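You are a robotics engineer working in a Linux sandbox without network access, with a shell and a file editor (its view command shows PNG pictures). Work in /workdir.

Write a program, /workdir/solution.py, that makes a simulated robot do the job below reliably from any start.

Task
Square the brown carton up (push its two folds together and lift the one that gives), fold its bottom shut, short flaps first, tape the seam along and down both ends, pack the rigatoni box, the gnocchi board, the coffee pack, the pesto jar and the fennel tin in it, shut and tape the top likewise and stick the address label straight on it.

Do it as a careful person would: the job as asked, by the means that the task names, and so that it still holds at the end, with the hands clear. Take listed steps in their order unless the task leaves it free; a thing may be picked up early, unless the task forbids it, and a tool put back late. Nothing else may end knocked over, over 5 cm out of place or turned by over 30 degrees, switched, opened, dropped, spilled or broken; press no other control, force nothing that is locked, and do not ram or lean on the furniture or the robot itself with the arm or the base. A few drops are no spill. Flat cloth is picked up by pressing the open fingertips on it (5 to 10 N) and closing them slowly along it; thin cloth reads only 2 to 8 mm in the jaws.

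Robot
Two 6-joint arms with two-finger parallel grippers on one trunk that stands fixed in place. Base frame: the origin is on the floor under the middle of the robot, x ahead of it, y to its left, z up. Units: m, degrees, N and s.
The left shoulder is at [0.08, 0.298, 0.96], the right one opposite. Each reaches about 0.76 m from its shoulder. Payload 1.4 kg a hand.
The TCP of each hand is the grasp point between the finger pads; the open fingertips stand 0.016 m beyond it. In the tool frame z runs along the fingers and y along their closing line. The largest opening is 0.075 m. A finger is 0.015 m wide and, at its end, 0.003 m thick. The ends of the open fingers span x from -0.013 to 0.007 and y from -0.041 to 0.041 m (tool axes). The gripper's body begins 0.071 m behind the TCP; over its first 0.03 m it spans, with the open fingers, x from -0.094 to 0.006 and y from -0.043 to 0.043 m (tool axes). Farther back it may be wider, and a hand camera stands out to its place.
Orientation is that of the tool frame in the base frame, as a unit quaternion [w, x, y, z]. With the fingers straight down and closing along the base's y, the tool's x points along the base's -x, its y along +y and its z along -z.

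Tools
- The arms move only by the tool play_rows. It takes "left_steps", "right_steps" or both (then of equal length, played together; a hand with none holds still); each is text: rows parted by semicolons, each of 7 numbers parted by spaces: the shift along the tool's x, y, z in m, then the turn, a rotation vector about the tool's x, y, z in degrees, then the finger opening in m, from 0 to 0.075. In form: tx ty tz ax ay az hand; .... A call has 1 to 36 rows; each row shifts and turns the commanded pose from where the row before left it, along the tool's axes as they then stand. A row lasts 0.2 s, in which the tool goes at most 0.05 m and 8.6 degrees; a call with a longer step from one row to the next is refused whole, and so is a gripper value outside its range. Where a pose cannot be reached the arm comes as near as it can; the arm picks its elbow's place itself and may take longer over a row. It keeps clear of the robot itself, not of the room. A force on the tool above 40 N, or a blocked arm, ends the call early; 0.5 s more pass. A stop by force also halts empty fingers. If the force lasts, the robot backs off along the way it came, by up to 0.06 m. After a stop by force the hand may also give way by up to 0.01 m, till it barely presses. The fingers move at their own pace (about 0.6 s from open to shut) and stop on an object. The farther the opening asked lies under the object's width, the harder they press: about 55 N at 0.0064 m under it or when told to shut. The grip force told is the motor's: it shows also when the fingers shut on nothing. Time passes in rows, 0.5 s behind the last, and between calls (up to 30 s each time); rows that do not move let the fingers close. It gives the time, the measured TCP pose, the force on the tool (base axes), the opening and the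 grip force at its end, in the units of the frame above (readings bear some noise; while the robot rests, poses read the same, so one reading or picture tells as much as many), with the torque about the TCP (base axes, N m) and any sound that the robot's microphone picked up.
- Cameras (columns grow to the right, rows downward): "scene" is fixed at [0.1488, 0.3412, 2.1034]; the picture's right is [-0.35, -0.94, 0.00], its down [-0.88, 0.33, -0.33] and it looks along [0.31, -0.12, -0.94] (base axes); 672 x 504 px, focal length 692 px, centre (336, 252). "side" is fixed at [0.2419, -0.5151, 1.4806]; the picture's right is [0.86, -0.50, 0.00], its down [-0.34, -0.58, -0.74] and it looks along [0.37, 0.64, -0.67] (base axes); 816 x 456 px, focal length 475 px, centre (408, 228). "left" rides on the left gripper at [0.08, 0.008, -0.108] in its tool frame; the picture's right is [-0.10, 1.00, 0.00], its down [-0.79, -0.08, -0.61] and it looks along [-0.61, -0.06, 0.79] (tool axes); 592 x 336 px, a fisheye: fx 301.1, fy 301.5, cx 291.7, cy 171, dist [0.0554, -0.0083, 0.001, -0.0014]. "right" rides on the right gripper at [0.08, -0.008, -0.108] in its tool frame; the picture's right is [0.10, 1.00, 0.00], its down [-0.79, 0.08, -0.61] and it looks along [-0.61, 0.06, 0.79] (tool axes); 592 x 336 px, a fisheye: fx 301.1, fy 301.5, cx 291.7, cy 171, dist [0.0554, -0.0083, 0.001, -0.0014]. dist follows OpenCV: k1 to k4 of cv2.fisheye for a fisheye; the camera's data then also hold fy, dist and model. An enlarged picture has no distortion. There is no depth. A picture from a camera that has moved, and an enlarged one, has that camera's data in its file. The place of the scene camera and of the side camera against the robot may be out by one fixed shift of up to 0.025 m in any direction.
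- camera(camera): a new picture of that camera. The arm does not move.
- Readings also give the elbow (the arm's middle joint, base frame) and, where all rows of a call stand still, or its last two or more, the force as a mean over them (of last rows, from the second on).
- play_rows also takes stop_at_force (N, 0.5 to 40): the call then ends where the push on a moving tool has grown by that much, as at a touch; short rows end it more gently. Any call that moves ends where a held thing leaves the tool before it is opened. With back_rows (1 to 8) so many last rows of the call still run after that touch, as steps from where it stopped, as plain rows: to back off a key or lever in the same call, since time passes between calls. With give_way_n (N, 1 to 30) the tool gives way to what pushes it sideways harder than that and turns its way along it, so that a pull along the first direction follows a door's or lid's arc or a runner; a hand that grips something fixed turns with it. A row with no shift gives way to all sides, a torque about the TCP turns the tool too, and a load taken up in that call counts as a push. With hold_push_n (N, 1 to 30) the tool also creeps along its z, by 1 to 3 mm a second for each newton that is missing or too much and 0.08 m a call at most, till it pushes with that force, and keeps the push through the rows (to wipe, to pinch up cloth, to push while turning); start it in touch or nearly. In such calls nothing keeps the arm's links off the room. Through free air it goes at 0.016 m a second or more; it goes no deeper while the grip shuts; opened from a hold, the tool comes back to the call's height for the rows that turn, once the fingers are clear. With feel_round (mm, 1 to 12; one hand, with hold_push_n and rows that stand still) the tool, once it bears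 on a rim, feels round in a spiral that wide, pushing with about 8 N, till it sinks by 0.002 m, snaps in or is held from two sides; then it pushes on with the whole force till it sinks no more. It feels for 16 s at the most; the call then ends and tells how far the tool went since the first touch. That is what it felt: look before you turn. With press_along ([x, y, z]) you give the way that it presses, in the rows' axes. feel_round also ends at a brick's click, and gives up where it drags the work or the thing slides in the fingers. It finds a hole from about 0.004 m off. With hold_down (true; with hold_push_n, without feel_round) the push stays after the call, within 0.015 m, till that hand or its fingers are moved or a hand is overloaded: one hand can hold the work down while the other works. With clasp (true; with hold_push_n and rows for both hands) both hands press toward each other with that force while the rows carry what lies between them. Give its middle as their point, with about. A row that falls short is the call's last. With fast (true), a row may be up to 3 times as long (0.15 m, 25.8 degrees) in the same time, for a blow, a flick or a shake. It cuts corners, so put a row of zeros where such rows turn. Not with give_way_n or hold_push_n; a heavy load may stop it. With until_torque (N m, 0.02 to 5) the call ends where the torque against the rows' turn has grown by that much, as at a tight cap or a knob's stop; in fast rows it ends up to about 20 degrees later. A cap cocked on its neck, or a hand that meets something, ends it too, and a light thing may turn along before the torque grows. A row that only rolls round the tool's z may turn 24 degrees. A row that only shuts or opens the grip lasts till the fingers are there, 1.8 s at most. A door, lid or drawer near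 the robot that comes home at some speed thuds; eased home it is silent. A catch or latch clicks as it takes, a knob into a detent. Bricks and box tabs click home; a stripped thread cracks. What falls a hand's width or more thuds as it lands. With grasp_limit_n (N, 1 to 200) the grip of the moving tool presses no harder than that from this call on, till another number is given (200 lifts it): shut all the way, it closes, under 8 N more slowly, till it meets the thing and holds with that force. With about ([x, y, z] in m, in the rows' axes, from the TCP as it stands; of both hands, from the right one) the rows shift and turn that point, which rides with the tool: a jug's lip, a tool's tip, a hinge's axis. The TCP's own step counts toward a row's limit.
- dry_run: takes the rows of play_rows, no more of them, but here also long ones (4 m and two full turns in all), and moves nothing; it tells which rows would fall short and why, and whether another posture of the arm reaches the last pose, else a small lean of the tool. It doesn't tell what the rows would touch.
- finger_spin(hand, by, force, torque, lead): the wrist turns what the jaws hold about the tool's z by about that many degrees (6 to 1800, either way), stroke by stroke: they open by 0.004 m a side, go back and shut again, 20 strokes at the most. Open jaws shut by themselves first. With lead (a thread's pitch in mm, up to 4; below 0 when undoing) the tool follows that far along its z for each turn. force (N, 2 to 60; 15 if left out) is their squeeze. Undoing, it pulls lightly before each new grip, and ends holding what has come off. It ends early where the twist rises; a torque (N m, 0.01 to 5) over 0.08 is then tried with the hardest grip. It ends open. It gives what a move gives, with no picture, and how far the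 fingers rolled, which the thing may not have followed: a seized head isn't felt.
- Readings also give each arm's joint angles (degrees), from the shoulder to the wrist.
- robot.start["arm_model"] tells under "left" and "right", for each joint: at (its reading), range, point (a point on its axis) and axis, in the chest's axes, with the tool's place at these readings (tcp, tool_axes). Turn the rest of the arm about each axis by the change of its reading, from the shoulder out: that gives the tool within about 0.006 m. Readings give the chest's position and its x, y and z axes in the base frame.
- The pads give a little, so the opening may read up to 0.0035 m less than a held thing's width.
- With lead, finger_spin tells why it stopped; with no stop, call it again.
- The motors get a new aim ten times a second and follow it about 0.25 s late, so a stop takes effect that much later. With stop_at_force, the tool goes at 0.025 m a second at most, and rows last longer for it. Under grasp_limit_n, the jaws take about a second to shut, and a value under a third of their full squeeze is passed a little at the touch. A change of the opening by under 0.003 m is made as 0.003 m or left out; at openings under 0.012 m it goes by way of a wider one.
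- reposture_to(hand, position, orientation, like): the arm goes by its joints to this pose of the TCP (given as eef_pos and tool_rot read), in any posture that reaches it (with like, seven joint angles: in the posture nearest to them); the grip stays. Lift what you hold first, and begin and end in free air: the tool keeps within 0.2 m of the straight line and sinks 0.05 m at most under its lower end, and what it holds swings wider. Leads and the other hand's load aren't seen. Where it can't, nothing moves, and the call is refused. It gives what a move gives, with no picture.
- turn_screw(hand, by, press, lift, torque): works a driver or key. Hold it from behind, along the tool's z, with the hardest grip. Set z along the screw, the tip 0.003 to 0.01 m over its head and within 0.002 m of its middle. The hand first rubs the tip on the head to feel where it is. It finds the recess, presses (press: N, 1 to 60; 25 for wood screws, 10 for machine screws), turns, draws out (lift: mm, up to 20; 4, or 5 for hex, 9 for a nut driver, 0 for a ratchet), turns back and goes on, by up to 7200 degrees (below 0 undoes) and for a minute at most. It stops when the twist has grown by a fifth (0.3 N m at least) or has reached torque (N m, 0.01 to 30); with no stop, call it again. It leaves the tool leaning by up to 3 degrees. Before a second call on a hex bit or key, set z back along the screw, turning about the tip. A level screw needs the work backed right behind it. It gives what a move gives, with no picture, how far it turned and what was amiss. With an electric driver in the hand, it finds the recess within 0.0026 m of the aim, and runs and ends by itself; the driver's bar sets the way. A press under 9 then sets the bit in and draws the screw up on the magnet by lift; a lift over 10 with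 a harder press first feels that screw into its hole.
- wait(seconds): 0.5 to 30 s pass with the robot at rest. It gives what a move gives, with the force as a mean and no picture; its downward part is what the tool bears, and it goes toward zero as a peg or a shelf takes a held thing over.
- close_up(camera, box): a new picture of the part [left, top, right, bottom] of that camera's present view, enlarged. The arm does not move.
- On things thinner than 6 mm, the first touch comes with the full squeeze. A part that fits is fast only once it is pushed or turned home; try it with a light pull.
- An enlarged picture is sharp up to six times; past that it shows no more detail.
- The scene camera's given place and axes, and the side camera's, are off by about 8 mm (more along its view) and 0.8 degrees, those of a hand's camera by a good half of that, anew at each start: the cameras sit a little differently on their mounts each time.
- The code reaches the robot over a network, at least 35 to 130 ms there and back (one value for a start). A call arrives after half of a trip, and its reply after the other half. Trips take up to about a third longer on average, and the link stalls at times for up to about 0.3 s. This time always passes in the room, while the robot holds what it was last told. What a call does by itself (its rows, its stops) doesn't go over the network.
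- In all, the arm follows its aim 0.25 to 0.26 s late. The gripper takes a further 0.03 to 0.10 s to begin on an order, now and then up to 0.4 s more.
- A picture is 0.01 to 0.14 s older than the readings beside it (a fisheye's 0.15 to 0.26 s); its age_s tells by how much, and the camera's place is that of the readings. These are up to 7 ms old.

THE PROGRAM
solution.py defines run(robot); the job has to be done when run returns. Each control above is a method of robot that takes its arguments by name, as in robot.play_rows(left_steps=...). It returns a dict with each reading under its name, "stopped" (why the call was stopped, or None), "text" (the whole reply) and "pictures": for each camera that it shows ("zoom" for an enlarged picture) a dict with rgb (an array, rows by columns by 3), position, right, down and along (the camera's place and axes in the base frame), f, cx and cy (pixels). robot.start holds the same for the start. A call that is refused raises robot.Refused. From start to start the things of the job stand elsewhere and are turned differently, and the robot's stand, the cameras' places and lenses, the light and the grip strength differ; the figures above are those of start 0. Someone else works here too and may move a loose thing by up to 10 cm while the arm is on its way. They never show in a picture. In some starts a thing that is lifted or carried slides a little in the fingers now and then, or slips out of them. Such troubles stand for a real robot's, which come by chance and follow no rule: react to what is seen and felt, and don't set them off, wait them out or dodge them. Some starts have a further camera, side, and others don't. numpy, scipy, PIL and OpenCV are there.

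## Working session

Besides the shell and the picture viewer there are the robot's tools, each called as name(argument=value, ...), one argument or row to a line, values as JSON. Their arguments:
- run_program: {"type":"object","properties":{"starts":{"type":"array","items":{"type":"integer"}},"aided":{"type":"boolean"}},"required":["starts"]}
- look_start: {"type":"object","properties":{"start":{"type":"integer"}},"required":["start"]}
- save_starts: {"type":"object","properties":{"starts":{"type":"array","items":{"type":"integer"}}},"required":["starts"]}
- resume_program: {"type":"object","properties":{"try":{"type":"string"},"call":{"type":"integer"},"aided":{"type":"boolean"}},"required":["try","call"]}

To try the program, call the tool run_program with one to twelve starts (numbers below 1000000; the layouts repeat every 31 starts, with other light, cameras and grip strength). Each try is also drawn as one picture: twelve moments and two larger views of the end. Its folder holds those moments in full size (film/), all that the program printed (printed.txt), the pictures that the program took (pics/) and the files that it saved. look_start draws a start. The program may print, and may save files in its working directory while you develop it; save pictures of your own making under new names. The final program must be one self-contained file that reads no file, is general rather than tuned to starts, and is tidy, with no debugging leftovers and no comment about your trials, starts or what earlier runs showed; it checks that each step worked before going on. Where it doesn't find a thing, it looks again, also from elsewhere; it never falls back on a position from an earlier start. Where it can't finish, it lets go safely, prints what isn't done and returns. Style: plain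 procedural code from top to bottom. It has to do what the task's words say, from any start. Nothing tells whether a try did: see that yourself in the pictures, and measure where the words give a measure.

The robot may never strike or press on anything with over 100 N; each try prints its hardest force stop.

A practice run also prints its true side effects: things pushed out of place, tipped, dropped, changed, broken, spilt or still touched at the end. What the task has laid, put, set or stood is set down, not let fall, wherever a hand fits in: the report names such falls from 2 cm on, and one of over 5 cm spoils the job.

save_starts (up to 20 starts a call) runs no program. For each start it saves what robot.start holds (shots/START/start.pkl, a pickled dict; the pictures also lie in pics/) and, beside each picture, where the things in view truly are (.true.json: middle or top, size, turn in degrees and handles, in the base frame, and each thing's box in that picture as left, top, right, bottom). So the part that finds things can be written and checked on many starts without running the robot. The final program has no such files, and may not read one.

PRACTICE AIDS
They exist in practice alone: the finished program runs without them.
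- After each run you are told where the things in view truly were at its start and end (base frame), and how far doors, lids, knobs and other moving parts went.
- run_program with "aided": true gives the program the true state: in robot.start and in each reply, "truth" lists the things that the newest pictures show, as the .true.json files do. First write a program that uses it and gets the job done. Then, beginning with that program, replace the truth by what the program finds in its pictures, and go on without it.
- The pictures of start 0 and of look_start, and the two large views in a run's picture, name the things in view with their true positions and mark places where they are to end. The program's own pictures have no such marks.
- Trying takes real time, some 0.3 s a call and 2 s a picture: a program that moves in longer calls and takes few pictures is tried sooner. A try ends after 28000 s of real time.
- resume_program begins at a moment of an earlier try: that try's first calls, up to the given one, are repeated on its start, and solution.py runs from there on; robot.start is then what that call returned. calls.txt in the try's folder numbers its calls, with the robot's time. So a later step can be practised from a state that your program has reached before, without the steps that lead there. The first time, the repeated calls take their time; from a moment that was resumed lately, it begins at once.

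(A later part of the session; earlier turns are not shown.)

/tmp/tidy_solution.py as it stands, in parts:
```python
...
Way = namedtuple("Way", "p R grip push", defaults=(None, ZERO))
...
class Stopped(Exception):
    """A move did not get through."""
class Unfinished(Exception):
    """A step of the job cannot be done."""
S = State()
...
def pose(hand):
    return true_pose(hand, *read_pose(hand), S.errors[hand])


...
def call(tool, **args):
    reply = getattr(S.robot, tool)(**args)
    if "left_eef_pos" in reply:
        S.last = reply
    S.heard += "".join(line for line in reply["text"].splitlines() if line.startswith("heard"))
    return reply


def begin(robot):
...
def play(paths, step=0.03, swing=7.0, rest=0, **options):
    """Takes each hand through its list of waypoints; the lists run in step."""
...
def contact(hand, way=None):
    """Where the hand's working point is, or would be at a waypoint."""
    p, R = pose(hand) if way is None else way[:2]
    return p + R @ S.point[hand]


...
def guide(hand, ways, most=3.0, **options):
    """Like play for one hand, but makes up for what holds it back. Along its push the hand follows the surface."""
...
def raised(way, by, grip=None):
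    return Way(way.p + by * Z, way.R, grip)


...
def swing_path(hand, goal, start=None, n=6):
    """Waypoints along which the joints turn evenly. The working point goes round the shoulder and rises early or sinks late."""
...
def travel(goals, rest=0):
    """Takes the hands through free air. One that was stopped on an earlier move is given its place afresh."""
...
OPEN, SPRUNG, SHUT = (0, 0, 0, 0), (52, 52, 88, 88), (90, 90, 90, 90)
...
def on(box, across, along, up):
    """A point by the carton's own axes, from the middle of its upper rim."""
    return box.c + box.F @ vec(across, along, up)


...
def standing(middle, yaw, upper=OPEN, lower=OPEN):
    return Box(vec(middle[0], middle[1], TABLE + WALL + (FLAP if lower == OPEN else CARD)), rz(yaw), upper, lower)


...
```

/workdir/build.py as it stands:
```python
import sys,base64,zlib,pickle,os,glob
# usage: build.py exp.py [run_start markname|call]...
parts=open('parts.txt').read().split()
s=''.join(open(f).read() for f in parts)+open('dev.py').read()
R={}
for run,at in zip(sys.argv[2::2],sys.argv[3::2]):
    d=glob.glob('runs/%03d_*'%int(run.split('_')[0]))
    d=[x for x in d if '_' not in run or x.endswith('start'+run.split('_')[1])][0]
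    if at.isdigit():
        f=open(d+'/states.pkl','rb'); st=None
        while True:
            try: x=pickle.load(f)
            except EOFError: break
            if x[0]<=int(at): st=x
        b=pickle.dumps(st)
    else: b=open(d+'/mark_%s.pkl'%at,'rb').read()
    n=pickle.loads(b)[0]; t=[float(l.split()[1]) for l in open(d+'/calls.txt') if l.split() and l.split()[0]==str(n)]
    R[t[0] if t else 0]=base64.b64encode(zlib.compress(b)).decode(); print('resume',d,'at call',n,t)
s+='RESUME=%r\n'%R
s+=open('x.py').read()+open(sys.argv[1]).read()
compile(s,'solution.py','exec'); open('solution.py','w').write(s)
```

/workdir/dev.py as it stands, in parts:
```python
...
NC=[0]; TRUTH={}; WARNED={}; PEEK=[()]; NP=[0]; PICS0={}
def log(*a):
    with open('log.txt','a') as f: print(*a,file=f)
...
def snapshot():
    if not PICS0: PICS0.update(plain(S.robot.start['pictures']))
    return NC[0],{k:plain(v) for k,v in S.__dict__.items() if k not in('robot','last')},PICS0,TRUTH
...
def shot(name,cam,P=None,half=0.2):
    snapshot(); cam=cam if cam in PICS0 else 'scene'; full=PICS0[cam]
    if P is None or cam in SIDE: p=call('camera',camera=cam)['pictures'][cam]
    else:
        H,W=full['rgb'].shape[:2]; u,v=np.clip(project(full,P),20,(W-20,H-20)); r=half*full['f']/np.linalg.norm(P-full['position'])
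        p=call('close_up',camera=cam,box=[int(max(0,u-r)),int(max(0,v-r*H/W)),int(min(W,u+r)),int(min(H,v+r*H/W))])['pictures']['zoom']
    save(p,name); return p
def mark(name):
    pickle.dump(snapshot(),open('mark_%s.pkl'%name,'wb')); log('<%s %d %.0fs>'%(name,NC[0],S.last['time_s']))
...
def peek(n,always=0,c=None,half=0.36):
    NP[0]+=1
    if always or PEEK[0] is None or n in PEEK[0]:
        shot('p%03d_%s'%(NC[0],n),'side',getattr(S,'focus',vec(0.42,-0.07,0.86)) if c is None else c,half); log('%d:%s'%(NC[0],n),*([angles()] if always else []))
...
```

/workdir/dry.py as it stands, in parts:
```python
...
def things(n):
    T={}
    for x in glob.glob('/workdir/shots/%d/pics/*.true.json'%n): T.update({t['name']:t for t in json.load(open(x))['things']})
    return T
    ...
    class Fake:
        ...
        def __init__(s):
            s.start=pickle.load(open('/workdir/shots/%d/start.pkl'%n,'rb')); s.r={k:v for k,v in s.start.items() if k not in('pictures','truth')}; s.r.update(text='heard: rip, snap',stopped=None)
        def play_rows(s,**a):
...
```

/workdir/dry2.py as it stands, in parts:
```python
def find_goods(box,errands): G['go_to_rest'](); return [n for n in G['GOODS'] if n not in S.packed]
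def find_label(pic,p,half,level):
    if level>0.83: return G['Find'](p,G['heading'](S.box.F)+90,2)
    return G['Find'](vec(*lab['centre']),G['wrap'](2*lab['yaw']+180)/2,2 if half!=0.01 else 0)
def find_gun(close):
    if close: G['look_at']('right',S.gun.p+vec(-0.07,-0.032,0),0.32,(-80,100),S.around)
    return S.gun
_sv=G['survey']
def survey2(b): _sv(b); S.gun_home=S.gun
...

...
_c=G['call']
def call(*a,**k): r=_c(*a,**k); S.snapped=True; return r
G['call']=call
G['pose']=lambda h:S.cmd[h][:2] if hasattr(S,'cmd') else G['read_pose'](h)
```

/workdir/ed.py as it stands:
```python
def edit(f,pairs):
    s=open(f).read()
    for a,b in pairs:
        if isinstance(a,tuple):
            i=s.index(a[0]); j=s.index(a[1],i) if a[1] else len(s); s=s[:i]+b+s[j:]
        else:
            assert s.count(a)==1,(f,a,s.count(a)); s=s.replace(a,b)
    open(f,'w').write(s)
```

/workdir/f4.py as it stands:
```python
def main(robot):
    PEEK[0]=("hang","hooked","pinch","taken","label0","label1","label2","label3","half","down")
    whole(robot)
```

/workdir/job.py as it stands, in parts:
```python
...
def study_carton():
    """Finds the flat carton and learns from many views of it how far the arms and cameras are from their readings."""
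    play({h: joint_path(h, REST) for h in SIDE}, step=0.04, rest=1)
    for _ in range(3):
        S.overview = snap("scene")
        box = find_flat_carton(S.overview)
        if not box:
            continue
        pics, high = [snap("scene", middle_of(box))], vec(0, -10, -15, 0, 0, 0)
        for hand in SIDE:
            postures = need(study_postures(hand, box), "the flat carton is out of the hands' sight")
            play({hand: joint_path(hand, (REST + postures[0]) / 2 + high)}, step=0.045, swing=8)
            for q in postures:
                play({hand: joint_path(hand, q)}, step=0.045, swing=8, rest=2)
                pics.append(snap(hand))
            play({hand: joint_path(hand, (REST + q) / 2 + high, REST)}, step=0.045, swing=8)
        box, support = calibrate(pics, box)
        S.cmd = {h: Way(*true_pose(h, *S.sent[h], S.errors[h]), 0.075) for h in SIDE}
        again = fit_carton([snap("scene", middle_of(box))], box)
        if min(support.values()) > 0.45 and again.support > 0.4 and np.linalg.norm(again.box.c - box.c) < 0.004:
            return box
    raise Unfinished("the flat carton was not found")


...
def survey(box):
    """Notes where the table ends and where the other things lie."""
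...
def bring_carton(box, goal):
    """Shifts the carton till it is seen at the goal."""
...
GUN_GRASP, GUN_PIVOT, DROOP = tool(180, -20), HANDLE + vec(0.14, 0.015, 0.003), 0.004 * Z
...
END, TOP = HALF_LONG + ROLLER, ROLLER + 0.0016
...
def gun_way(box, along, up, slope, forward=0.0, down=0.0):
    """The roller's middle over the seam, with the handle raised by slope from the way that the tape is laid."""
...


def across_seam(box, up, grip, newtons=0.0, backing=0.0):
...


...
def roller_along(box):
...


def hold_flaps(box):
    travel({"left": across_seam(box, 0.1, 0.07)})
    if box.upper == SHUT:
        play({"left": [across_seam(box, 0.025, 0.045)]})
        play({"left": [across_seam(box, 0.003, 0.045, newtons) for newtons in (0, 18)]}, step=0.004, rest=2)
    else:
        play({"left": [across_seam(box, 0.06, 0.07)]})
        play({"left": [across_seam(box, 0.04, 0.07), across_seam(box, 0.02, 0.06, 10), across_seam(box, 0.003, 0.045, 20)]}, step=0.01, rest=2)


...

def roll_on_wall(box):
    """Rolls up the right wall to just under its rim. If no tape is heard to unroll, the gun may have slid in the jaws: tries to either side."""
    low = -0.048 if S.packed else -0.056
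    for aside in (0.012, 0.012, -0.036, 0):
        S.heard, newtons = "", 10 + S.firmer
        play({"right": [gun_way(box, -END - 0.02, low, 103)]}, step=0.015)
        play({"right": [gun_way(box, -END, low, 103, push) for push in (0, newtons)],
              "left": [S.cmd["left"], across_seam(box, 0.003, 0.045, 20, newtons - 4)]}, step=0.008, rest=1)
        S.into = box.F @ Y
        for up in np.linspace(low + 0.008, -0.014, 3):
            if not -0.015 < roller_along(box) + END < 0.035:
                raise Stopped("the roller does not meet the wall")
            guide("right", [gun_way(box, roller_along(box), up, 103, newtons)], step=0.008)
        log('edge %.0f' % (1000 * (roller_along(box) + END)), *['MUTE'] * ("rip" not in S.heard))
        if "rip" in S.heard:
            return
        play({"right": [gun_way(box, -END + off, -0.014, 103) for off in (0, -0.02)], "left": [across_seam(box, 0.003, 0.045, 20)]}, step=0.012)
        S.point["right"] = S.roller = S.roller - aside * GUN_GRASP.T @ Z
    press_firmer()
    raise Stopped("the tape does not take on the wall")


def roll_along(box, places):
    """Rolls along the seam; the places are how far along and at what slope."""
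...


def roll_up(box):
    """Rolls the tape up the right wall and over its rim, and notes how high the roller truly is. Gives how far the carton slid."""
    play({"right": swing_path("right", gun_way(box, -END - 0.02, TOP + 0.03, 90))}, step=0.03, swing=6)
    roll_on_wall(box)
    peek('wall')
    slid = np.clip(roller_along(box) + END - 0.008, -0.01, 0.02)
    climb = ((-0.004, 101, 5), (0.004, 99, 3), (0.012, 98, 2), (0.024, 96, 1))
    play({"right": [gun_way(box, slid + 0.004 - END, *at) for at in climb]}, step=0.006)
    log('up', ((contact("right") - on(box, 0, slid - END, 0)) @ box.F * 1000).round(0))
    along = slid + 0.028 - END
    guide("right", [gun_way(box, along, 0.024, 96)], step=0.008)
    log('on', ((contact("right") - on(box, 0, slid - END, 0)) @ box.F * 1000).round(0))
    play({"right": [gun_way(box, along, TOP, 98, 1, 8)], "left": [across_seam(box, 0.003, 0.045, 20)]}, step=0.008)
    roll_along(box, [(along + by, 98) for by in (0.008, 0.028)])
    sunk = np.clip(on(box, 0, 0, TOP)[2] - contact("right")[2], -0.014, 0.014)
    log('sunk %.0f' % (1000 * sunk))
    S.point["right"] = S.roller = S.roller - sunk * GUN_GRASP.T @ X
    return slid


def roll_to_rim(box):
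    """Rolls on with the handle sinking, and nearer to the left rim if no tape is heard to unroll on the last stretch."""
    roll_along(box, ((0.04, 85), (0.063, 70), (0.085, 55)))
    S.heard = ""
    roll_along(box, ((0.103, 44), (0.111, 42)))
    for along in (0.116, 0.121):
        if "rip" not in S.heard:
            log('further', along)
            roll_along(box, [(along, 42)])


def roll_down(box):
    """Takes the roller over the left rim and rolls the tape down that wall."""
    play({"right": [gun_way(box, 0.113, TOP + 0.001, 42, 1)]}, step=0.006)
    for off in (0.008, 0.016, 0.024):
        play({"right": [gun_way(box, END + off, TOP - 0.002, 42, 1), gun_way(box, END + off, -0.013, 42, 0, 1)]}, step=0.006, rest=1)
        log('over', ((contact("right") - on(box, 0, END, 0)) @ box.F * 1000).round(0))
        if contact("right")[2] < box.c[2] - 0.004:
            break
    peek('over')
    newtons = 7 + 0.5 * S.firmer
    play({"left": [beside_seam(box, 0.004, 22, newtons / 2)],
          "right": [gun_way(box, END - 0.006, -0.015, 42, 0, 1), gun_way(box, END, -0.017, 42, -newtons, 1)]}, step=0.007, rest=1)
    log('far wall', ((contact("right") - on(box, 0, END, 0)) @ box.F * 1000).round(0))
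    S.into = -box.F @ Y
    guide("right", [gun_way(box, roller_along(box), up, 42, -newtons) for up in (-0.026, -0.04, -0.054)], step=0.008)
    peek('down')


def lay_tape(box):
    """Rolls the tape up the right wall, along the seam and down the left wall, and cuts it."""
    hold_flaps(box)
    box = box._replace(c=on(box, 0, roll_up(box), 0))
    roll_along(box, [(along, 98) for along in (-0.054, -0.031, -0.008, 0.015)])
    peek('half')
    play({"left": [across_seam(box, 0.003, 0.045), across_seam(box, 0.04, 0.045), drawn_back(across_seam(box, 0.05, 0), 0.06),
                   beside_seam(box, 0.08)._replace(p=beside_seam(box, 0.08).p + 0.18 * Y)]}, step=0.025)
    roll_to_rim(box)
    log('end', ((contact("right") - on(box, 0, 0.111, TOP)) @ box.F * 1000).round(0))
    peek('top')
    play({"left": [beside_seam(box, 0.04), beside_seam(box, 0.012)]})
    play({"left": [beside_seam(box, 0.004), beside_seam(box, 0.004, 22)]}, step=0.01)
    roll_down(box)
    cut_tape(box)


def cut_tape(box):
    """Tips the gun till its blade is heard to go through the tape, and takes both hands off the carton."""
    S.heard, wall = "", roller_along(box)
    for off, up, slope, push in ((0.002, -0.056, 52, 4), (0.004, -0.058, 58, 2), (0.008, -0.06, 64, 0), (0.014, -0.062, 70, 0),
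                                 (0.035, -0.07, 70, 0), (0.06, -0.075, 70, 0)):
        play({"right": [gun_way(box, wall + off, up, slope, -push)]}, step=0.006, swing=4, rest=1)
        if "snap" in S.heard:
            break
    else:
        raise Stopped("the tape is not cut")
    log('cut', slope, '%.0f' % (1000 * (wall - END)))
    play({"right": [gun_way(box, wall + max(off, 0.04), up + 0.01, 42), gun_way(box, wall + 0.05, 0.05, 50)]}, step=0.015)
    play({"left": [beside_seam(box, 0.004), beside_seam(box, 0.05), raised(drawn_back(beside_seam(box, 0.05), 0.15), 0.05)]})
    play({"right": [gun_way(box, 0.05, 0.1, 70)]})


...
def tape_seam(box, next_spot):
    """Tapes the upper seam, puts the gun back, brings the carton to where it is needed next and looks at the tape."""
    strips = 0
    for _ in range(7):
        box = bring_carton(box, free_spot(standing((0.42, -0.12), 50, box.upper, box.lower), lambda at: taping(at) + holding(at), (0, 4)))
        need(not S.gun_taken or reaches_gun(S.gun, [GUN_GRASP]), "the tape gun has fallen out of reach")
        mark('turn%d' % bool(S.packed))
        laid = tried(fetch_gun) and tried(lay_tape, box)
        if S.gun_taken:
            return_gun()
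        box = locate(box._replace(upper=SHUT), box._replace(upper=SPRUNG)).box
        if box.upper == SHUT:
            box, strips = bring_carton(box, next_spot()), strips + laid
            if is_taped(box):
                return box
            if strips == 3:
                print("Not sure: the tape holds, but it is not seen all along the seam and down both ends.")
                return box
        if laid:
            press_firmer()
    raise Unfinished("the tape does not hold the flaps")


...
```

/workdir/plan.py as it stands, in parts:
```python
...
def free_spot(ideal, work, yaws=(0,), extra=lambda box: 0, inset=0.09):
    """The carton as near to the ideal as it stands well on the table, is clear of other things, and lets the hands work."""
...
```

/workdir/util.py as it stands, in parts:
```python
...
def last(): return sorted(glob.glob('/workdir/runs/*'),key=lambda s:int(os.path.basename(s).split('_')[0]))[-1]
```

```bash
cd /workdir; export OMP_NUM_THREADS=1 OPENBLAS_NUM_THREADS=1; cat > /tmp/e2.py <<'E'
import sys; sys.path.insert(0,'/workdir')
from ed import edit
edit('job.py',[
('''def roll_on_wall(box):''','''def fresh_sounds():
    heard, S.heard = S.heard, ""
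    return heard


def give_strip_up(why):
    play({"right": [raised(Way(*pose("right")), 0.07)]}, step=0.015)
    raise Stopped(why)


def check_strip():
    """Gives the strip up if, since the last check, the tape was heard to snap or was not heard to unroll."""
    heard = fresh_sounds()
    if "snap" in heard or "rip" not in heard:
        give_strip_up("the tape does not run along the seam")


def roll_on_wall(box):'''),
('''        if "rip" in S.heard:
            return
        play({"right": [gun_way(box, -END + off''','''        if "rip" in fresh_sounds():
            return
        play({"right": [gun_way(box, -END + off'''),
(('''    guide("right", [gun_way(box, along, 0.024, 96)], step=0.008)''','''    play({"right": [gun_way(box, along, TOP, 98, 1, 8)]'''),'''    for _ in range(3):
        guide("right", [gun_way(box, along, 0.024, 96)], step=0.008)
        log('on', ((contact("right") - on(box, 0, slid - END, 0)) @ box.F * 1000).round(0))
        if roller_along(box) > along - 0.01:
            break
        S.point["right"] = S.roller = S.roller + 0.01 * GUN_GRASP.T @ X
        play({"right": [gun_way(box, slid - END, 0.024, 96, 1)]}, step=0.006)
    else:
        give_strip_up("the roller does not get over the rim")
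'''),
('''    sunk = np.clip(''','''    check_strip()
    sunk = np.clip('''),
('''    S.heard = ""
    roll_along(box, ((0.103, 44), (0.111, 42)))''','''    check_strip()
    roll_along(box, ((0.103, 44), (0.111, 42)))'''),
('''    """Takes the roller over the left rim and rolls the tape down that wall."""''','''    """Takes the roller over the left rim and rolls the tape down that wall. Gives whether the strip stayed whole."""'''),
('''    guide("right", [gun_way(box, roller_along(box), up, 42, -newtons) for up in (-0.026, -0.04, -0.054)], step=0.008)
    peek('down')
''','''    wall = roller_along(box)
    guide("right", [gun_way(box, wall, up, 42, -newtons) for up in (-0.026, -0.04)], step=0.008)
    whole = "snap" not in fresh_sounds()
    guide("right", [gun_way(box, wall, -0.054, 42, -newtons)], step=0.008)
    peek('down')
    return whole
'''),
('''    peek('half')
''','''    check_strip()
    peek('half')
'''),
('''    roll_down(box)
    cut_tape(box)
''','''    whole = roll_down(box)
    cut_tape(box)
    if not whole:
        raise Stopped("the tape has snapped at the rim")
'''),
('''    S.heard, wall = "", roller_along(box)
''','''    wall = roller_along(box)
'''),
('''    for _ in range(7):
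        box = bring_carton(box, free_spot(standing((0.42, -0.12), 50''','''    for left in range(7, 0, -1):
        box = bring_carton(box, free_spot(standing((0.42, -0.12), 50'''),
('''        if box.upper == SHUT:
            box, strips = bring_carton(box, next_spot()), strips + laid
''','''        if box.upper == SHUT and (laid or left == 1):
            box, strips = bring_carton(box, next_spot()), strips + 1
'''),
('''            if strips == 3:
''','''            if strips == 3 or left == 1:
'''),
])
E
python3 /tmp/e2.py
cat > h1.py <<'E'
def eye(tag,box,side=0):
    raw=call('camera',camera='left')['pictures']['left']; t=dict(TRUTH)
    if side: shot('q%03d_%s'%(NC[0],tag),'side',contact('right'),0.2)
    pickle.dump((raw,snapshot(),t,S.last and {k:v for k,v in S.last.items() if k!='pictures'},tuple(box)),open('eye_%03d_%s.pkl'%(NC[0],tag),'wb'))
def lay_tape(box):
    travel({"left": across_seam(box, 0.1, 0.07)})
    play({"right": swing_path("right", gun_way(box, -END - 0.07, TOP + 0.06, 90))}, step=0.03, swing=6, rest=1)
    eye('C',box)
    hold_flaps(box)
    play({"right": [gun_way(box, -END - 0.02, TOP + 0.03, 90)]}, rest=1)
    eye('A',box,1)
    play({"right": [gun_way(box, -END - 0.02, TOP + 0.01, 98)]}, rest=1)
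    eye('B',box)
    play({"right": [gun_way(box, -0.03, TOP + 0.045, 98)]}, rest=1)
    eye('N',box)
    play({"right": [gun_way(box, -END - 0.02, TOP + 0.04, 90)]})
    box = box._replace(c=on(box, 0, roll_up(box), 0))
    eye('U',box)
    roll_along(box, [(along, 98) for along in (-0.054, -0.031)])
    eye('H',box,1)
    raise Unfinished('enough')
def back_off0(): pass
def main(robot):
    begin(robot); box=study_carton(); survey(box); S.box=box; mark('s0')
    for f in (square_up,stand_on_flaps,fold_flaps,tape_bottom): S.box=box; box=f(box)
E
python3 dry.py f4.py 0 7 24 2>&1 | tail -5; python3 build.py h1.py
```

```text
Stopped: the tape does not run along the seam
Stopped: the tape does not run along the seam
Stopped: the tape does not run along the seam
Stopped: the tape does not run along the seam
24 37,-5/-5 37,-4/-5 36,-10/-5 42,-9/0 42,-4/0 41,-11/50 45,-6/0 44,-7/0 40,-16/0 42,-6/0 44,-8/50 46,-4/-15 | r:tried 20/0 98 57 [ 0.04  0.06 -0.  ] 0.05 low 0 PRINT 106 Stopped: the tape does not run along the seam PRINT 141 Stopped: the tape does not run along the seam PRINT 176 Stopped: the tape does not run along the seam PRINT 211 Stopped: the tape does not run along the seam PRINT 246 Stopped: the tape does not run along the seam PRINT 281 Stopped: the tape does not run along the seam PRINT 316 Stopped: the tape does not run along the seam PRINT 542 Stopped: the tape does not run along the seam PRINT 577 Stopped: the tape does not run along the seam PRINT 612 Stopped: the tape does not run along the seam PRINT 647 Stopped: the tape does not run along the seam PRINT 682 Stopped: the tape does not run along the seam PRINT 717 Stopped: the tape does not run along the seam PRINT 752 Stopped: the tape does not run along the seam 
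```

```bash
cd /workdir; export OMP_NUM_THREADS=1 OPENBLAS_NUM_THREADS=1; sed -i "s/text='heard: rip, snap'/text='heard: rip'/" dry.py; python3 - <<'E'
s=open('dry2.py').read()
s=s.replace("def call(*a,**k): r=_c(*a,**k); S.snapped=True; return r","def call(*a,**k):\n    import traceback\n    r=_c(*a,**k); S.heard+='snap'*any(f.name=='cut_tape' for f in traceback.extract_stack()); return r")
open('dry2.py','w').write(s)
E
python3 dry.py f4.py 0 7 2>&1 | tail -5 | cut -c1-400; python3 dry.py h1.py 0 7 2>&1 | tail -5 | cut -c1-400;  python3 build.py h1.py
```

```text
0 41,-3/0 41,-2/0 41,-4/0 44,-4/0 42,-4/0 42,-12/50 45,-8/0 44,-7/0 43,-17/0 42,-6/0 45,-11/50 41,-4/-15 | r:tried 23/0 r:roll_up 16/0 l:cut_tape 16/0 l:tried 16/0 70 42 [-0.1  0.   0. ] 0 low 0 end [ 0.  0. -0.] end [ 0.  0. -0.] 
7 41,-14/0 41,-13/0 41,-14/0 42,-4/0 42,-12/50 45,-8/0 44,-7/0 43,-17/0 42,-6/0 46,-12/50 46,-4/-15 | r:tried 23/0 l:cut_tape 16/0 l:tried 16/0 45 35 [ 0.    0.06 11.  ] 0 cof 59 low 0 end [ 0.  0. -0.] end [ 0.  0. -0.] 
0 41,-3/0 41,-2/0 41,-4/0 44,-4/0 42,-4/0 42,-12/50 | r:tried 23/0 r:lay_tape 18/0 70 42 [-0.1  0.   0. ] 0 low 0 Traceback (most recent call last):   File "<string>", line 2395, in run   File "<string>", line 2424, in main   File "<string>", line 1913, in tape_bottom   File "<string>", line 1896, in tape_seam   File "<string>", line 964, in tried   File "<string>", line 2407, in lay_tape   File "
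7 41,-14/0 41,-13/0 41,-14/0 42,-4/0 42,-12/50 | r:tried 23/0 r:lay_tape 15/0 45 35 [ 0.    0.06 11.  ] 0 low 0 Traceback (most recent call last):   File "<string>", line 2395, in run   File "<string>", line 2424, in main   File "<string>", line 1913, in tape_bottom   File "<string>", line 1896, in tape_seam   File "<string>", line 964, in tried   File "<string>", line 2407, in lay_tape   File "<s
```

run_program(
  starts=[86,89,91,82,100,83,75,80,85,87,69,64],
  aided=true,
)

```text
start 86: the program ran to its end; ended at 408 s after 226 calls; force stops 0; side effects: pp carton back bottom is still touched; pp carton front bottom is still touched; pp gun is still touched; picture: runs/072_start86/film.png
truly, at the start (base frame, m): brown carton middle [0.336, -0.022, 0.742], turned -95.0 degrees; rigatoni box middle [0.288, 0.162, 0.761], turned 180.0 degrees; brown carton inside top [0.286, -0.018, 0.828], turned -95.0 degrees; gnocchi board middle [0.227, 0.324, 0.748], turned 111.0 degrees; coffee pack middle [0.508, 0.192, 0.76], turned -92.0 degrees; pesto jar middle [0.487, 0.321, 0.766], turned 31.0 degrees; fennel tin middle [0.337, 0.309, 0.76], turned -9.0 degrees; address label middle [0.566, -0.269, 0.815], turned -75.0 degrees; brown carton left bottom flap middle [0.244, 0.021, 0.749], turned to 0.0 degrees (shut 90.0, open 0.0); brown carton front bottom flap middle [0.237, -0.013, 0.742], turned to 0.0 degrees (shut 90.0, open 0.0); brown carton left wall middle [0.339, 0.013, 0.749], turned to 2.0 degrees (shut 90.0, open 0.0); brown carton back bottom flap middle [0.222, -0.182, 0.752], turned to 0.0 degrees (shut 90.0, open 0.0); brown carton back wall middle [0.32, -0.191, 0.752], turned to 178.0 degrees (shut 90.0, open 0.0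); brown carton left top flap middle [0.433, 0.004, 0.749], turned to 0.0 degrees (shut 90.0, open 0.0); brown carton front top flap middle [0.434, -0.031, 0.742], turned to 0.0 degrees (shut 90.0, open 0.0); brown carton back top flap middle [0.419, -0.2, 0.752], turned to 0.0 degrees (shut 90.0, open 0.0)
truly, at the end (base frame, m): brown carton middle [0.356, -0.179, 0.881], turned -39.0 degrees; rigatoni box middle [0.297, 0.211, 0.761], turned 176.0 degrees; brown carton inside top [0.41, -0.112, 0.931], turned -39.0 degrees; gnocchi board middle [0.227, 0.324, 0.748], turned 111.0 degrees; coffee pack middle [0.512, 0.209, 0.76], turned -95.0 degrees; pesto jar middle [0.487, 0.321, 0.766], turned 31.0 degrees; fennel tin middle [0.337, 0.309, 0.76], turned -9.0 degrees; address label middle [0.566, -0.269, 0.815], turned -75.0 degrees; brown carton left bottom flap middle [0.349, -0.062, 0.933], turned to 90.0 degrees (shut 90.0, open 0.0); brown carton left wall middle [0.316, -0.035, 0.881], turned to 89.6 degrees (shut 90.0, open 0.0); red tape gun middle [0.484, -0.181, 1.084], turned 147.0 degrees; brown carton front bottom flap middle [0.383, -0.145, 0.937], turned to 90.3 degrees (shut 90.0, open 0.0); brown carton back bottom flap middle [0.439, -0.078, 0.937], turned to 90.3 degrees (shut 90.0, open 0.0); brown carton back wall middle [0.466, -0.044, 0.881], turned to 90.4 degrees (shut 90.0, open 0.0); brown carton left top flap middle [0.317, -0.036, 0.787], turned to 1.2 degrees (shut 90.0, open 0.0); brown carton right bottom flap middle [0.472, -0.161, 0.933], turned to 90.0 degrees (shut 90.0, open 0.0)
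truly, parts that move: brown carton left bottom flap turns from 90 (shut) to 0 (open) degrees: 0 at the start, -0.3 to 114.5 on the way, 90 at the end; brown carton front bottom flap turns from 90 (shut) to 0 (open) degrees: 0 at the start, -2.3 to 90.3 on the way, 90.3 at the end; brown carton left wall turns from 90 (shut) to 0 (open) degrees: 2 at the start, 2 to 135 on the way, 89.6 at the end; brown carton back bottom flap turns from 90 (shut) to 0 (open) degrees: 0 at the start, -3.1 to 90.3 on the way, 90.3 at the end; brown carton back wall turns from 90 (shut) to 0 (open) degrees: 178 at the start, 45 to 178 on the way, 90.4 at the end; brown carton left top flap turns from 90 (shut) to 0 (open) degrees: 0 at the start, 0 to 1.9 on the way, 1.2 at the end; brown carton front top flap turns from 90 (shut) to 0 (open) degrees: 0 at the start, -0.3 to 0.6 on the way, 0.6 at the end; brown carton back top flap turns from 90 (shut) to 0 (open) degrees: 0 at the start, -2.2 to 2.2 on the way, -0.5 at the end

start 89: the program ran to its end; ended at 327 s after 183 calls; force stops 0; side effects: pp carton back bottom is still touched; pp carton front bottom is still touched; pp gun is still touched; picture: runs/072_start89/film.png
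truly, at the start (base frame, m): rigatoni box middle [0.296, 0.36, 0.761], turned 91.0 degrees; brown carton inside top [0.397, 0.027, 0.828], turned -84.0 degrees; gnocchi board middle [0.637, 0.423, 0.748], turned 78.0 degrees; coffee pack middle [0.454, 0.433, 0.76], turned 168.0 degrees; pesto jar middle [0.468, 0.221, 0.766], turned 53.0 degrees; fennel tin middle [0.305, 0.22, 0.76], turned -64.0 degrees; address label middle [0.724, -0.201, 0.815], turned -115.0 degrees; brown carton front bottom flap middle [0.348, 0.022, 0.742], turned to 0.0 degrees (shut 90.0, open 0.0); brown carton left bottom flap middle [0.348, 0.057, 0.749], turned to 0.0 degrees (shut 90.0, open 0.0); brown carton back bottom flap middle [0.365, -0.147, 0.752], turned to 0.0 degrees (shut 90.0, open 0.0); brown carton right bottom flap middle [0.373, -0.181, 0.745], turned to -0.0 degrees (shut 90.0, open 0.0); brown carton left wall middle [0.442, 0.067, 0.749], turned to 2.0 degrees (shut 90.0, open 0.0); brown carton back wall middle [0.463, -0.137, 0.752], turned to 178.0 degrees (shut 90.0, open 0.0); brown carton right wall middle [0.467, -0.172, 0.745], turned to 2.0 degrees (shut 90.0, open 0.0); brown carton front top flap middle [0.544, 0.042, 0.742], turned to 0.0 degrees (shut 90.0, open 0.0); brown carton left top flap middle [0.537, 0.077, 0.749], turned to 0.0 degrees (shut 90.0, open 0.0)
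truly, at the end (base frame, m): brown carton middle [0.369, -0.183, 0.881], turned -39.0 degrees; rigatoni box middle [0.296, 0.36, 0.761], turned 91.0 degrees; brown carton inside top [0.424, -0.116, 0.931], turned -39.0 degrees; gnocchi board middle [0.637, 0.423, 0.748], turned 78.0 degrees; coffee pack middle [0.454, 0.433, 0.76], turned 168.0 degrees; pesto jar middle [0.468, 0.223, 0.766], turned 53.0 degrees; fennel tin middle [0.305, 0.22, 0.76], turned -64.0 degrees; address label middle [0.724, -0.201, 0.815], turned -115.0 degrees; brown carton left bottom flap middle [0.363, -0.066, 0.933], turned to 90.0 degrees (shut 90.0, open 0.0); brown carton left wall middle [0.33, -0.038, 0.881], turned to 89.9 degrees (shut 90.0, open 0.0); red tape gun middle [0.5, -0.177, 1.083], turned 135.0 degrees; brown carton front bottom flap middle [0.396, -0.15, 0.937], turned to 90.3 degrees (shut 90.0, open 0.0); brown carton back bottom flap middle [0.452, -0.082, 0.937], turned to 90.3 degrees (shut 90.0, open 0.0); brown carton back wall middle [0.479, -0.049, 0.881], turned to 90.1 degrees (shut 90.0, open 0.0); brown carton left top flap middle [0.331, -0.039, 0.787], turned to 1.3 degrees (shut 90.0, open 0.0); brown carton right bottom flap middle [0.485, -0.166, 0.933], turned to 90.0 degrees (shut 90.0, open 0.0)
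truly, parts that move: brown carton front bottom flap turns from 90 (shut) to 0 (open) degrees: 0 at the start, 0 to 90.3 on the way, 90.3 at the end; brown carton left bottom flap turns from 90 (shut) to 0 (open) degrees: 0 at the start, 0 to 118.7 on the way, 90 at the end; brown carton back bottom flap turns from 90 (shut) to 0 (open) degrees: 0 at the start, 0 to 90.3 on the way, 90.3 at the end; brown carton right bottom flap turns from 90 (shut) to 0 (open) degrees: -0 at the start, -0 to 118.3 on the way, 90 at the end; brown carton left wall turns from 90 (shut) to 0 (open) degrees: 2 at the start, 2 to 135 on the way, 89.9 at the end; brown carton back wall turns from 90 (shut) to 0 (open) degrees: 178 at the start, 45 to 178 on the way, 90.1 at the end; brown carton right wall turns from 90 (shut) to 0 (open) degrees: 2 at the start, 2 to 135 on the way, 89.8 at the end; brown carton front top flap turns from 90 (shut) to 0 (open) degrees: 0 at the start, 0 to 1.2 on the way, 1.1 at the end

start 91: the program ran to its end; ended at 339 s after 195 calls; force stops 0; side effects: pp carton back bottom is still touched; pp carton front bottom is still touched; pp gun is still touched; picture: runs/072_start91/film.png
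truly, at the start (base frame, m): brown carton middle [0.404, -0.083, 0.742], turned -91.0 degrees; rigatoni box middle [0.388, 0.302, 0.761], turned -100.0 degrees; brown carton inside top [0.354, -0.082, 0.828], turned -91.0 degrees; gnocchi board middle [0.571, 0.216, 0.748], turned -112.0 degrees; coffee pack middle [0.373, 0.167, 0.76], turned -128.0 degrees; pesto jar middle [0.623, -0.036, 0.766], turned 113.0 degrees; fennel tin middle [0.344, 0.425, 0.76], turned -180.0 degrees; address label middle [0.691, -0.286, 0.815], turned -99.0 degrees; brown carton front bottom flap middle [0.305, -0.082, 0.742], turned to 0.0 degrees (shut 90.0, open 0.0); brown carton left bottom flap middle [0.309, -0.046, 0.749], turned to 0.0 degrees (shut 90.0, open 0.0); brown carton back bottom flap middle [0.303, -0.251, 0.752], turned to 0.0 degrees (shut 90.0, open 0.0); brown carton left wall middle [0.404, -0.048, 0.749], turned to 2.0 degrees (shut 90.0, open 0.0); brown carton back wall middle [0.402, -0.253, 0.752], turned to 178.0 degrees (shut 90.0, open 0.0); brown carton front top flap middle [0.503, -0.084, 0.742], turned to 0.0 degrees (shut 90.0, open 0.0); brown carton left top flap middle [0.499, -0.049, 0.749], turned to 0.0 degrees (shut 90.0, open 0.0); brown carton back top flap middle [0.501, -0.254, 0.752], turned to 0.0 degrees (shut 90.0, open 0.0)
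truly, at the end (base frame, m): brown carton middle [0.375, -0.187, 0.881], turned -39.0 degrees; rigatoni box middle [0.388, 0.302, 0.761], turned -100.0 degrees; brown carton inside top [0.429, -0.12, 0.931], turned -39.0 degrees; gnocchi board middle [0.571, 0.216, 0.748], turned -112.0 degrees; coffee pack middle [0.375, 0.174, 0.76], turned -128.0 degrees; pesto jar middle [0.623, -0.036, 0.766], turned 113.0 degrees; fennel tin middle [0.344, 0.425, 0.76], turned -180.0 degrees; address label middle [0.691, -0.286, 0.815], turned -99.0 degrees; brown carton left bottom flap middle [0.369, -0.07, 0.933], turned to 90.0 degrees (shut 90.0, open 0.0); brown carton left wall middle [0.335, -0.043, 0.881], turned to 89.7 degrees (shut 90.0, open 0.0); red tape gun middle [0.505, -0.184, 1.083], turned 134.0 degrees; brown carton front bottom flap middle [0.402, -0.153, 0.937], turned to 90.3 degrees (shut 90.0, open 0.0); brown carton back bottom flap middle [0.458, -0.086, 0.937], turned to 90.3 degrees (shut 90.0, open 0.0); brown carton back wall middle [0.485, -0.053, 0.881], turned to 90.3 degrees (shut 90.0, open 0.0); brown carton left top flap middle [0.336, -0.043, 0.787], turned to 1.3 degrees (shut 90.0, open 0.0); brown carton right bottom flap middle [0.491, -0.169, 0.933], turned to 90.0 degrees (shut 90.0, open 0.0)
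truly, parts that move: brown carton front bottom flap turns from 90 (shut) to 0 (open) degrees: 0 at the start, 0 to 90.3 on the way, 90.3 at the end; brown carton left bottom flap turns from 90 (shut) to 0 (open) degrees: 0 at the start, 0 to 116.2 on the way, 90 at the end; brown carton back bottom flap turns from 90 (shut) to 0 (open) degrees: 0 at the start, 0 to 90.3 on the way, 90.3 at the end; brown carton left wall turns from 90 (shut) to 0 (open) degrees: 2 at the start, 2 to 135 on the way, 89.7 at the end; brown carton back wall turns from 90 (shut) to 0 (open) degrees: 178 at the start, 45 to 178 on the way, 90.3 at the end; brown carton front top flap turns from 90 (shut) to 0 (open) degrees: 0 at the start, 0 to 1 on the way, 1 at the end; brown carton left top flap turns from 90 (shut) to 0 (open) degrees: 0 at the start, 0 to 1.8 on the way, 1.3 at the end; brown carton back top flap turns from 90 (shut) to 0 (open) degrees: 0 at the start, -0.7 to 1.8 on the way, -0.1 at the end

start 82: the program ran to its end; ended at 336 s after 189 calls; force stops 0; side effects: pp carton back bottom is still touched; pp carton front bottom is still touched; pp gun is still touched; picture: runs/072_start82/film.png
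truly, at the start (base frame, m): brown carton middle [0.397, -0.064, 0.742], turned -87.0 degrees; rigatoni box middle [0.472, 0.361, 0.761], turned -157.0 degrees; brown carton inside top [0.347, -0.067, 0.828], turned -87.0 degrees; gnocchi board middle [0.634, 0.377, 0.748], turned 40.0 degrees; coffee pack middle [0.542, 0.191, 0.76], turned -38.0 degrees; pesto jar middle [0.416, 0.158, 0.766], turned 30.0 degrees; fennel tin middle [0.338, 0.26, 0.76], turned -136.0 degrees; address label middle [0.724, -0.283, 0.815], turned -59.0 degrees; brown carton left bottom flap middle [0.3, -0.034, 0.749], turned to 0.0 degrees (shut 90.0, open 0.0); brown carton front bottom flap middle [0.298, -0.069, 0.742], turned to 0.0 degrees (shut 90.0, open 0.0); brown carton left wall middle [0.395, -0.029, 0.749], turned to 2.0 degrees (shut 90.0, open 0.0); brown carton back bottom flap middle [0.307, -0.239, 0.752], turned to 0.0 degrees (shut 90.0, open 0.0); brown carton back wall middle [0.406, -0.234, 0.752], turned to 178.0 degrees (shut 90.0, open 0.0); brown carton right bottom flap middle [0.313, -0.274, 0.745], turned to -0.0 degrees (shut 90.0, open 0.0); brown carton left top flap middle [0.49, -0.024, 0.749], turned to 0.0 degrees (shut 90.0, open 0.0); brown carton front top flap middle [0.495, -0.059, 0.742], turned to 0.0 degrees (shut 90.0, open 0.0)
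truly, at the end (base frame, m): brown carton middle [0.365, -0.186, 0.881], turned -38.0 degrees; rigatoni box middle [0.472, 0.361, 0.761], turned -157.0 degrees; brown carton inside top [0.419, -0.118, 0.931], turned -38.0 degrees; gnocchi board middle [0.634, 0.377, 0.748], turned 40.0 degrees; coffee pack middle [0.542, 0.191, 0.76], turned -38.0 degrees; pesto jar middle [0.416, 0.158, 0.766], turned 30.0 degrees; fennel tin middle [0.338, 0.26, 0.76], turned -136.0 degrees; address label middle [0.724, -0.283, 0.815], turned -59.0 degrees; brown carton left bottom flap middle [0.358, -0.071, 0.933], turned to 90.0 degrees (shut 90.0, open 0.0); brown carton left wall middle [0.325, -0.044, 0.881], turned to 88.7 degrees (shut 90.0, open 0.0); red tape gun middle [0.498, -0.18, 1.084], turned 138.0 degrees; brown carton front bottom flap middle [0.392, -0.153, 0.937], turned to 90.3 degrees (shut 90.0, open 0.0); brown carton back bottom flap middle [0.449, -0.086, 0.937], turned to 90.3 degrees (shut 90.0, open 0.0); brown carton back wall middle [0.475, -0.052, 0.881], turned to 91.3 degrees (shut 90.0, open 0.0); brown carton left top flap middle [0.325, -0.044, 0.787], turned to 1.3 degrees (shut 90.0, open 0.0); brown carton right bottom flap middle [0.482, -0.168, 0.933], turned to 90.0 degrees (shut 90.0, open 0.0)
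truly, parts that move: brown carton left bottom flap turns from 90 (shut) to 0 (open) degrees: 0 at the start, 0 to 113.6 on the way, 90 at the end; brown carton front bottom flap turns from 90 (shut) to 0 (open) degrees: 0 at the start, 0 to 90.3 on the way, 90.3 at the end; brown carton left wall turns from 90 (shut) to 0 (open) degrees: 2 at the start, 2 to 135 on the way, 88.7 at the end; brown carton back bottom flap turns from 90 (shut) to 0 (open) degrees: 0 at the start, 0 to 90.3 on the way, 90.3 at the end; brown carton back wall turns from 90 (shut) to 0 (open) degrees: 178 at the start, 45 to 178 on the way, 91.3 at the end; brown carton right bottom flap turns from 90 (shut) to 0 (open) degrees: -0 at the start, -0 to 119.3 on the way, 90 at the end; brown carton left top flap turns from 90 (shut) to 0 (open) degrees: 0 at the start, 0 to 1.7 on the way, 1.3 at the end; brown carton front top flap turns from 90 (shut) to 0 (open) degrees: 0 at the start, 0 to 1.2 on the way, 1.2 at the end

start 100: the program ran to its end; ended at 337 s after 195 calls; force stops 0; side effects: pp carton back bottom is still touched; pp carton front bottom is still touched; pp gun is still touched; picture: runs/072_start100/film.png
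truly, at the start (base frame, m): rigatoni box middle [0.367, 0.136, 0.761], turned -170.0 degrees; brown carton inside top [0.372, -0.113, 0.828], turned -101.0 degrees; gnocchi board middle [0.416, 0.263, 0.748], turned 7.0 degrees; coffee pack middle [0.626, -0.042, 0.76], turned -127.0 degrees; pesto jar middle [0.566, 0.331, 0.766], turned -179.0 degrees; fennel tin middle [0.57, 0.213, 0.76], turned 171.0 degrees; address label middle [0.676, -0.366, 0.815], turned -107.0 degrees; brown carton front bottom flap middle [0.324, -0.103, 0.742], turned to 0.0 degrees (shut 90.0, open 0.0); brown carton left bottom flap middle [0.335, -0.069, 0.749], turned to 0.0 degrees (shut 90.0, open 0.0); brown carton left wall middle [0.428, -0.088, 0.749], turned to 2.0 degrees (shut 90.0, open 0.0); brown carton back bottom flap middle [0.291, -0.27, 0.752], turned to 0.0 degrees (shut 90.0, open 0.0); brown carton back wall middle [0.388, -0.289, 0.752], turned to 178.0 degrees (shut 90.0, open 0.0); brown carton right bottom flap middle [0.288, -0.305, 0.745], turned to -0.0 degrees (shut 90.0, open 0.0); brown carton right wall middle [0.381, -0.324, 0.745], turned to 2.0 degrees (shut 90.0, open 0.0); brown carton left top flap middle [0.521, -0.106, 0.749], turned to 0.0 degrees (shut 90.0, open 0.0); brown carton front top flap middle [0.518, -0.141, 0.742], turned to 0.0 degrees (shut 90.0, open 0.0)
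truly, at the end (base frame, m): brown carton middle [0.381, -0.179, 0.881], turned -40.0 degrees; rigatoni box middle [0.367, 0.136, 0.761], turned -170.0 degrees; brown carton inside top [0.436, -0.112, 0.931], turned -40.0 degrees; gnocchi board middle [0.416, 0.263, 0.748], turned 7.0 degrees; coffee pack middle [0.633, -0.041, 0.76], turned -124.0 degrees; pesto jar middle [0.566, 0.331, 0.766], turned -179.0 degrees; fennel tin middle [0.57, 0.213, 0.76], turned 171.0 degrees; address label middle [0.676, -0.366, 0.815], turned -107.0 degrees; brown carton left bottom flap middle [0.376, -0.062, 0.933], turned to 90.0 degrees (shut 90.0, open 0.0); brown carton left wall middle [0.342, -0.034, 0.881], turned to 89.8 degrees (shut 90.0, open 0.0); red tape gun middle [0.504, -0.181, 1.084], turned 129.0 degrees; brown carton front bottom flap middle [0.408, -0.146, 0.937], turned to 90.3 degrees (shut 90.0, open 0.0); brown carton back bottom flap middle [0.464, -0.078, 0.937], turned to 90.3 degrees (shut 90.0, open 0.0); brown carton back wall middle [0.492, -0.045, 0.881], turned to 90.2 degrees (shut 90.0, open 0.0); brown carton left top flap middle [0.343, -0.035, 0.787], turned to 1.3 degrees (shut 90.0, open 0.0); brown carton right bottom flap middle [0.497, -0.162, 0.933], turned to 90.0 degrees (shut 90.0, open 0.0)
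truly, parts that move: brown carton front bottom flap turns from 90 (shut) to 0 (open) degrees: 0 at the start, 0 to 90.3 on the way, 90.3 at the end; brown carton left bottom flap turns from 90 (shut) to 0 (open) degrees: 0 at the start, 0 to 114 on the way, 90 at the end; brown carton left wall turns from 90 (shut) to 0 (open) degrees: 2 at the start, 2 to 135 on the way, 89.8 at the end; brown carton back bottom flap turns from 90 (shut) to 0 (open) degrees: 0 at the start, 0 to 90.3 on the way, 90.3 at the end; brown carton back wall turns from 90 (shut) to 0 (open) degrees: 178 at the start, 45 to 178 on the way, 90.2 at the end; brown carton right bottom flap turns from 90 (shut) to 0 (open) degrees: -0 at the start, -0 to 117.6 on the way, 90 at the end; brown carton right wall turns from 90 (shut) to 0 (open) degrees: 2 at the start, 2 to 135 on the way, 89.9 at the end; brown carton left top flap turns from 90 (shut) to 0 (open) degrees: 0 at the start, 0 to 2.2 on the way, 1.3 at the end

start 83: the program ran to its end; ended at 327 s after 188 calls; force stops 0; side effects: pp carton back bottom is still touched; pp carton front bottom is still touched; pp gun is still touched; picture: runs/072_start83/film.png
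truly, at the start (base frame, m): brown carton middle [0.436, -0.048, 0.742], turned -87.0 degrees; rigatoni box middle [0.373, 0.263, 0.761], turned -119.0 degrees; brown carton inside top [0.387, -0.05, 0.828], turned -87.0 degrees; gnocchi board middle [0.563, 0.336, 0.748], turned 122.0 degrees; coffee pack middle [0.486, 0.207, 0.76], turned 66.0 degrees; pesto jar middle [0.362, 0.143, 0.766], turned 112.0 degrees; fennel tin middle [0.593, 0.21, 0.76], turned -52.0 degrees; address label middle [0.71, -0.301, 0.815], turned -91.0 degrees; brown carton front bottom flap middle [0.337, -0.053, 0.742], turned to 0.0 degrees (shut 90.0, open 0.0); brown carton left bottom flap middle [0.339, -0.018, 0.749], turned to 0.0 degrees (shut 90.0, open 0.0); brown carton back bottom flap middle [0.347, -0.223, 0.752], turned to 0.0 degrees (shut 90.0, open 0.0); brown carton left wall middle [0.434, -0.013, 0.749], turned to 2.0 degrees (shut 90.0, open 0.0); brown carton right bottom flap middle [0.353, -0.258, 0.745], turned to -0.0 degrees (shut 90.0, open 0.0); brown carton back wall middle [0.446, -0.217, 0.752], turned to 178.0 degrees (shut 90.0, open 0.0); brown carton right wall middle [0.448, -0.253, 0.745], turned to 2.0 degrees (shut 90.0, open 0.0); brown carton left top flap middle [0.529, -0.007, 0.749], turned to 0.0 degrees (shut 90.0, open 0.0)
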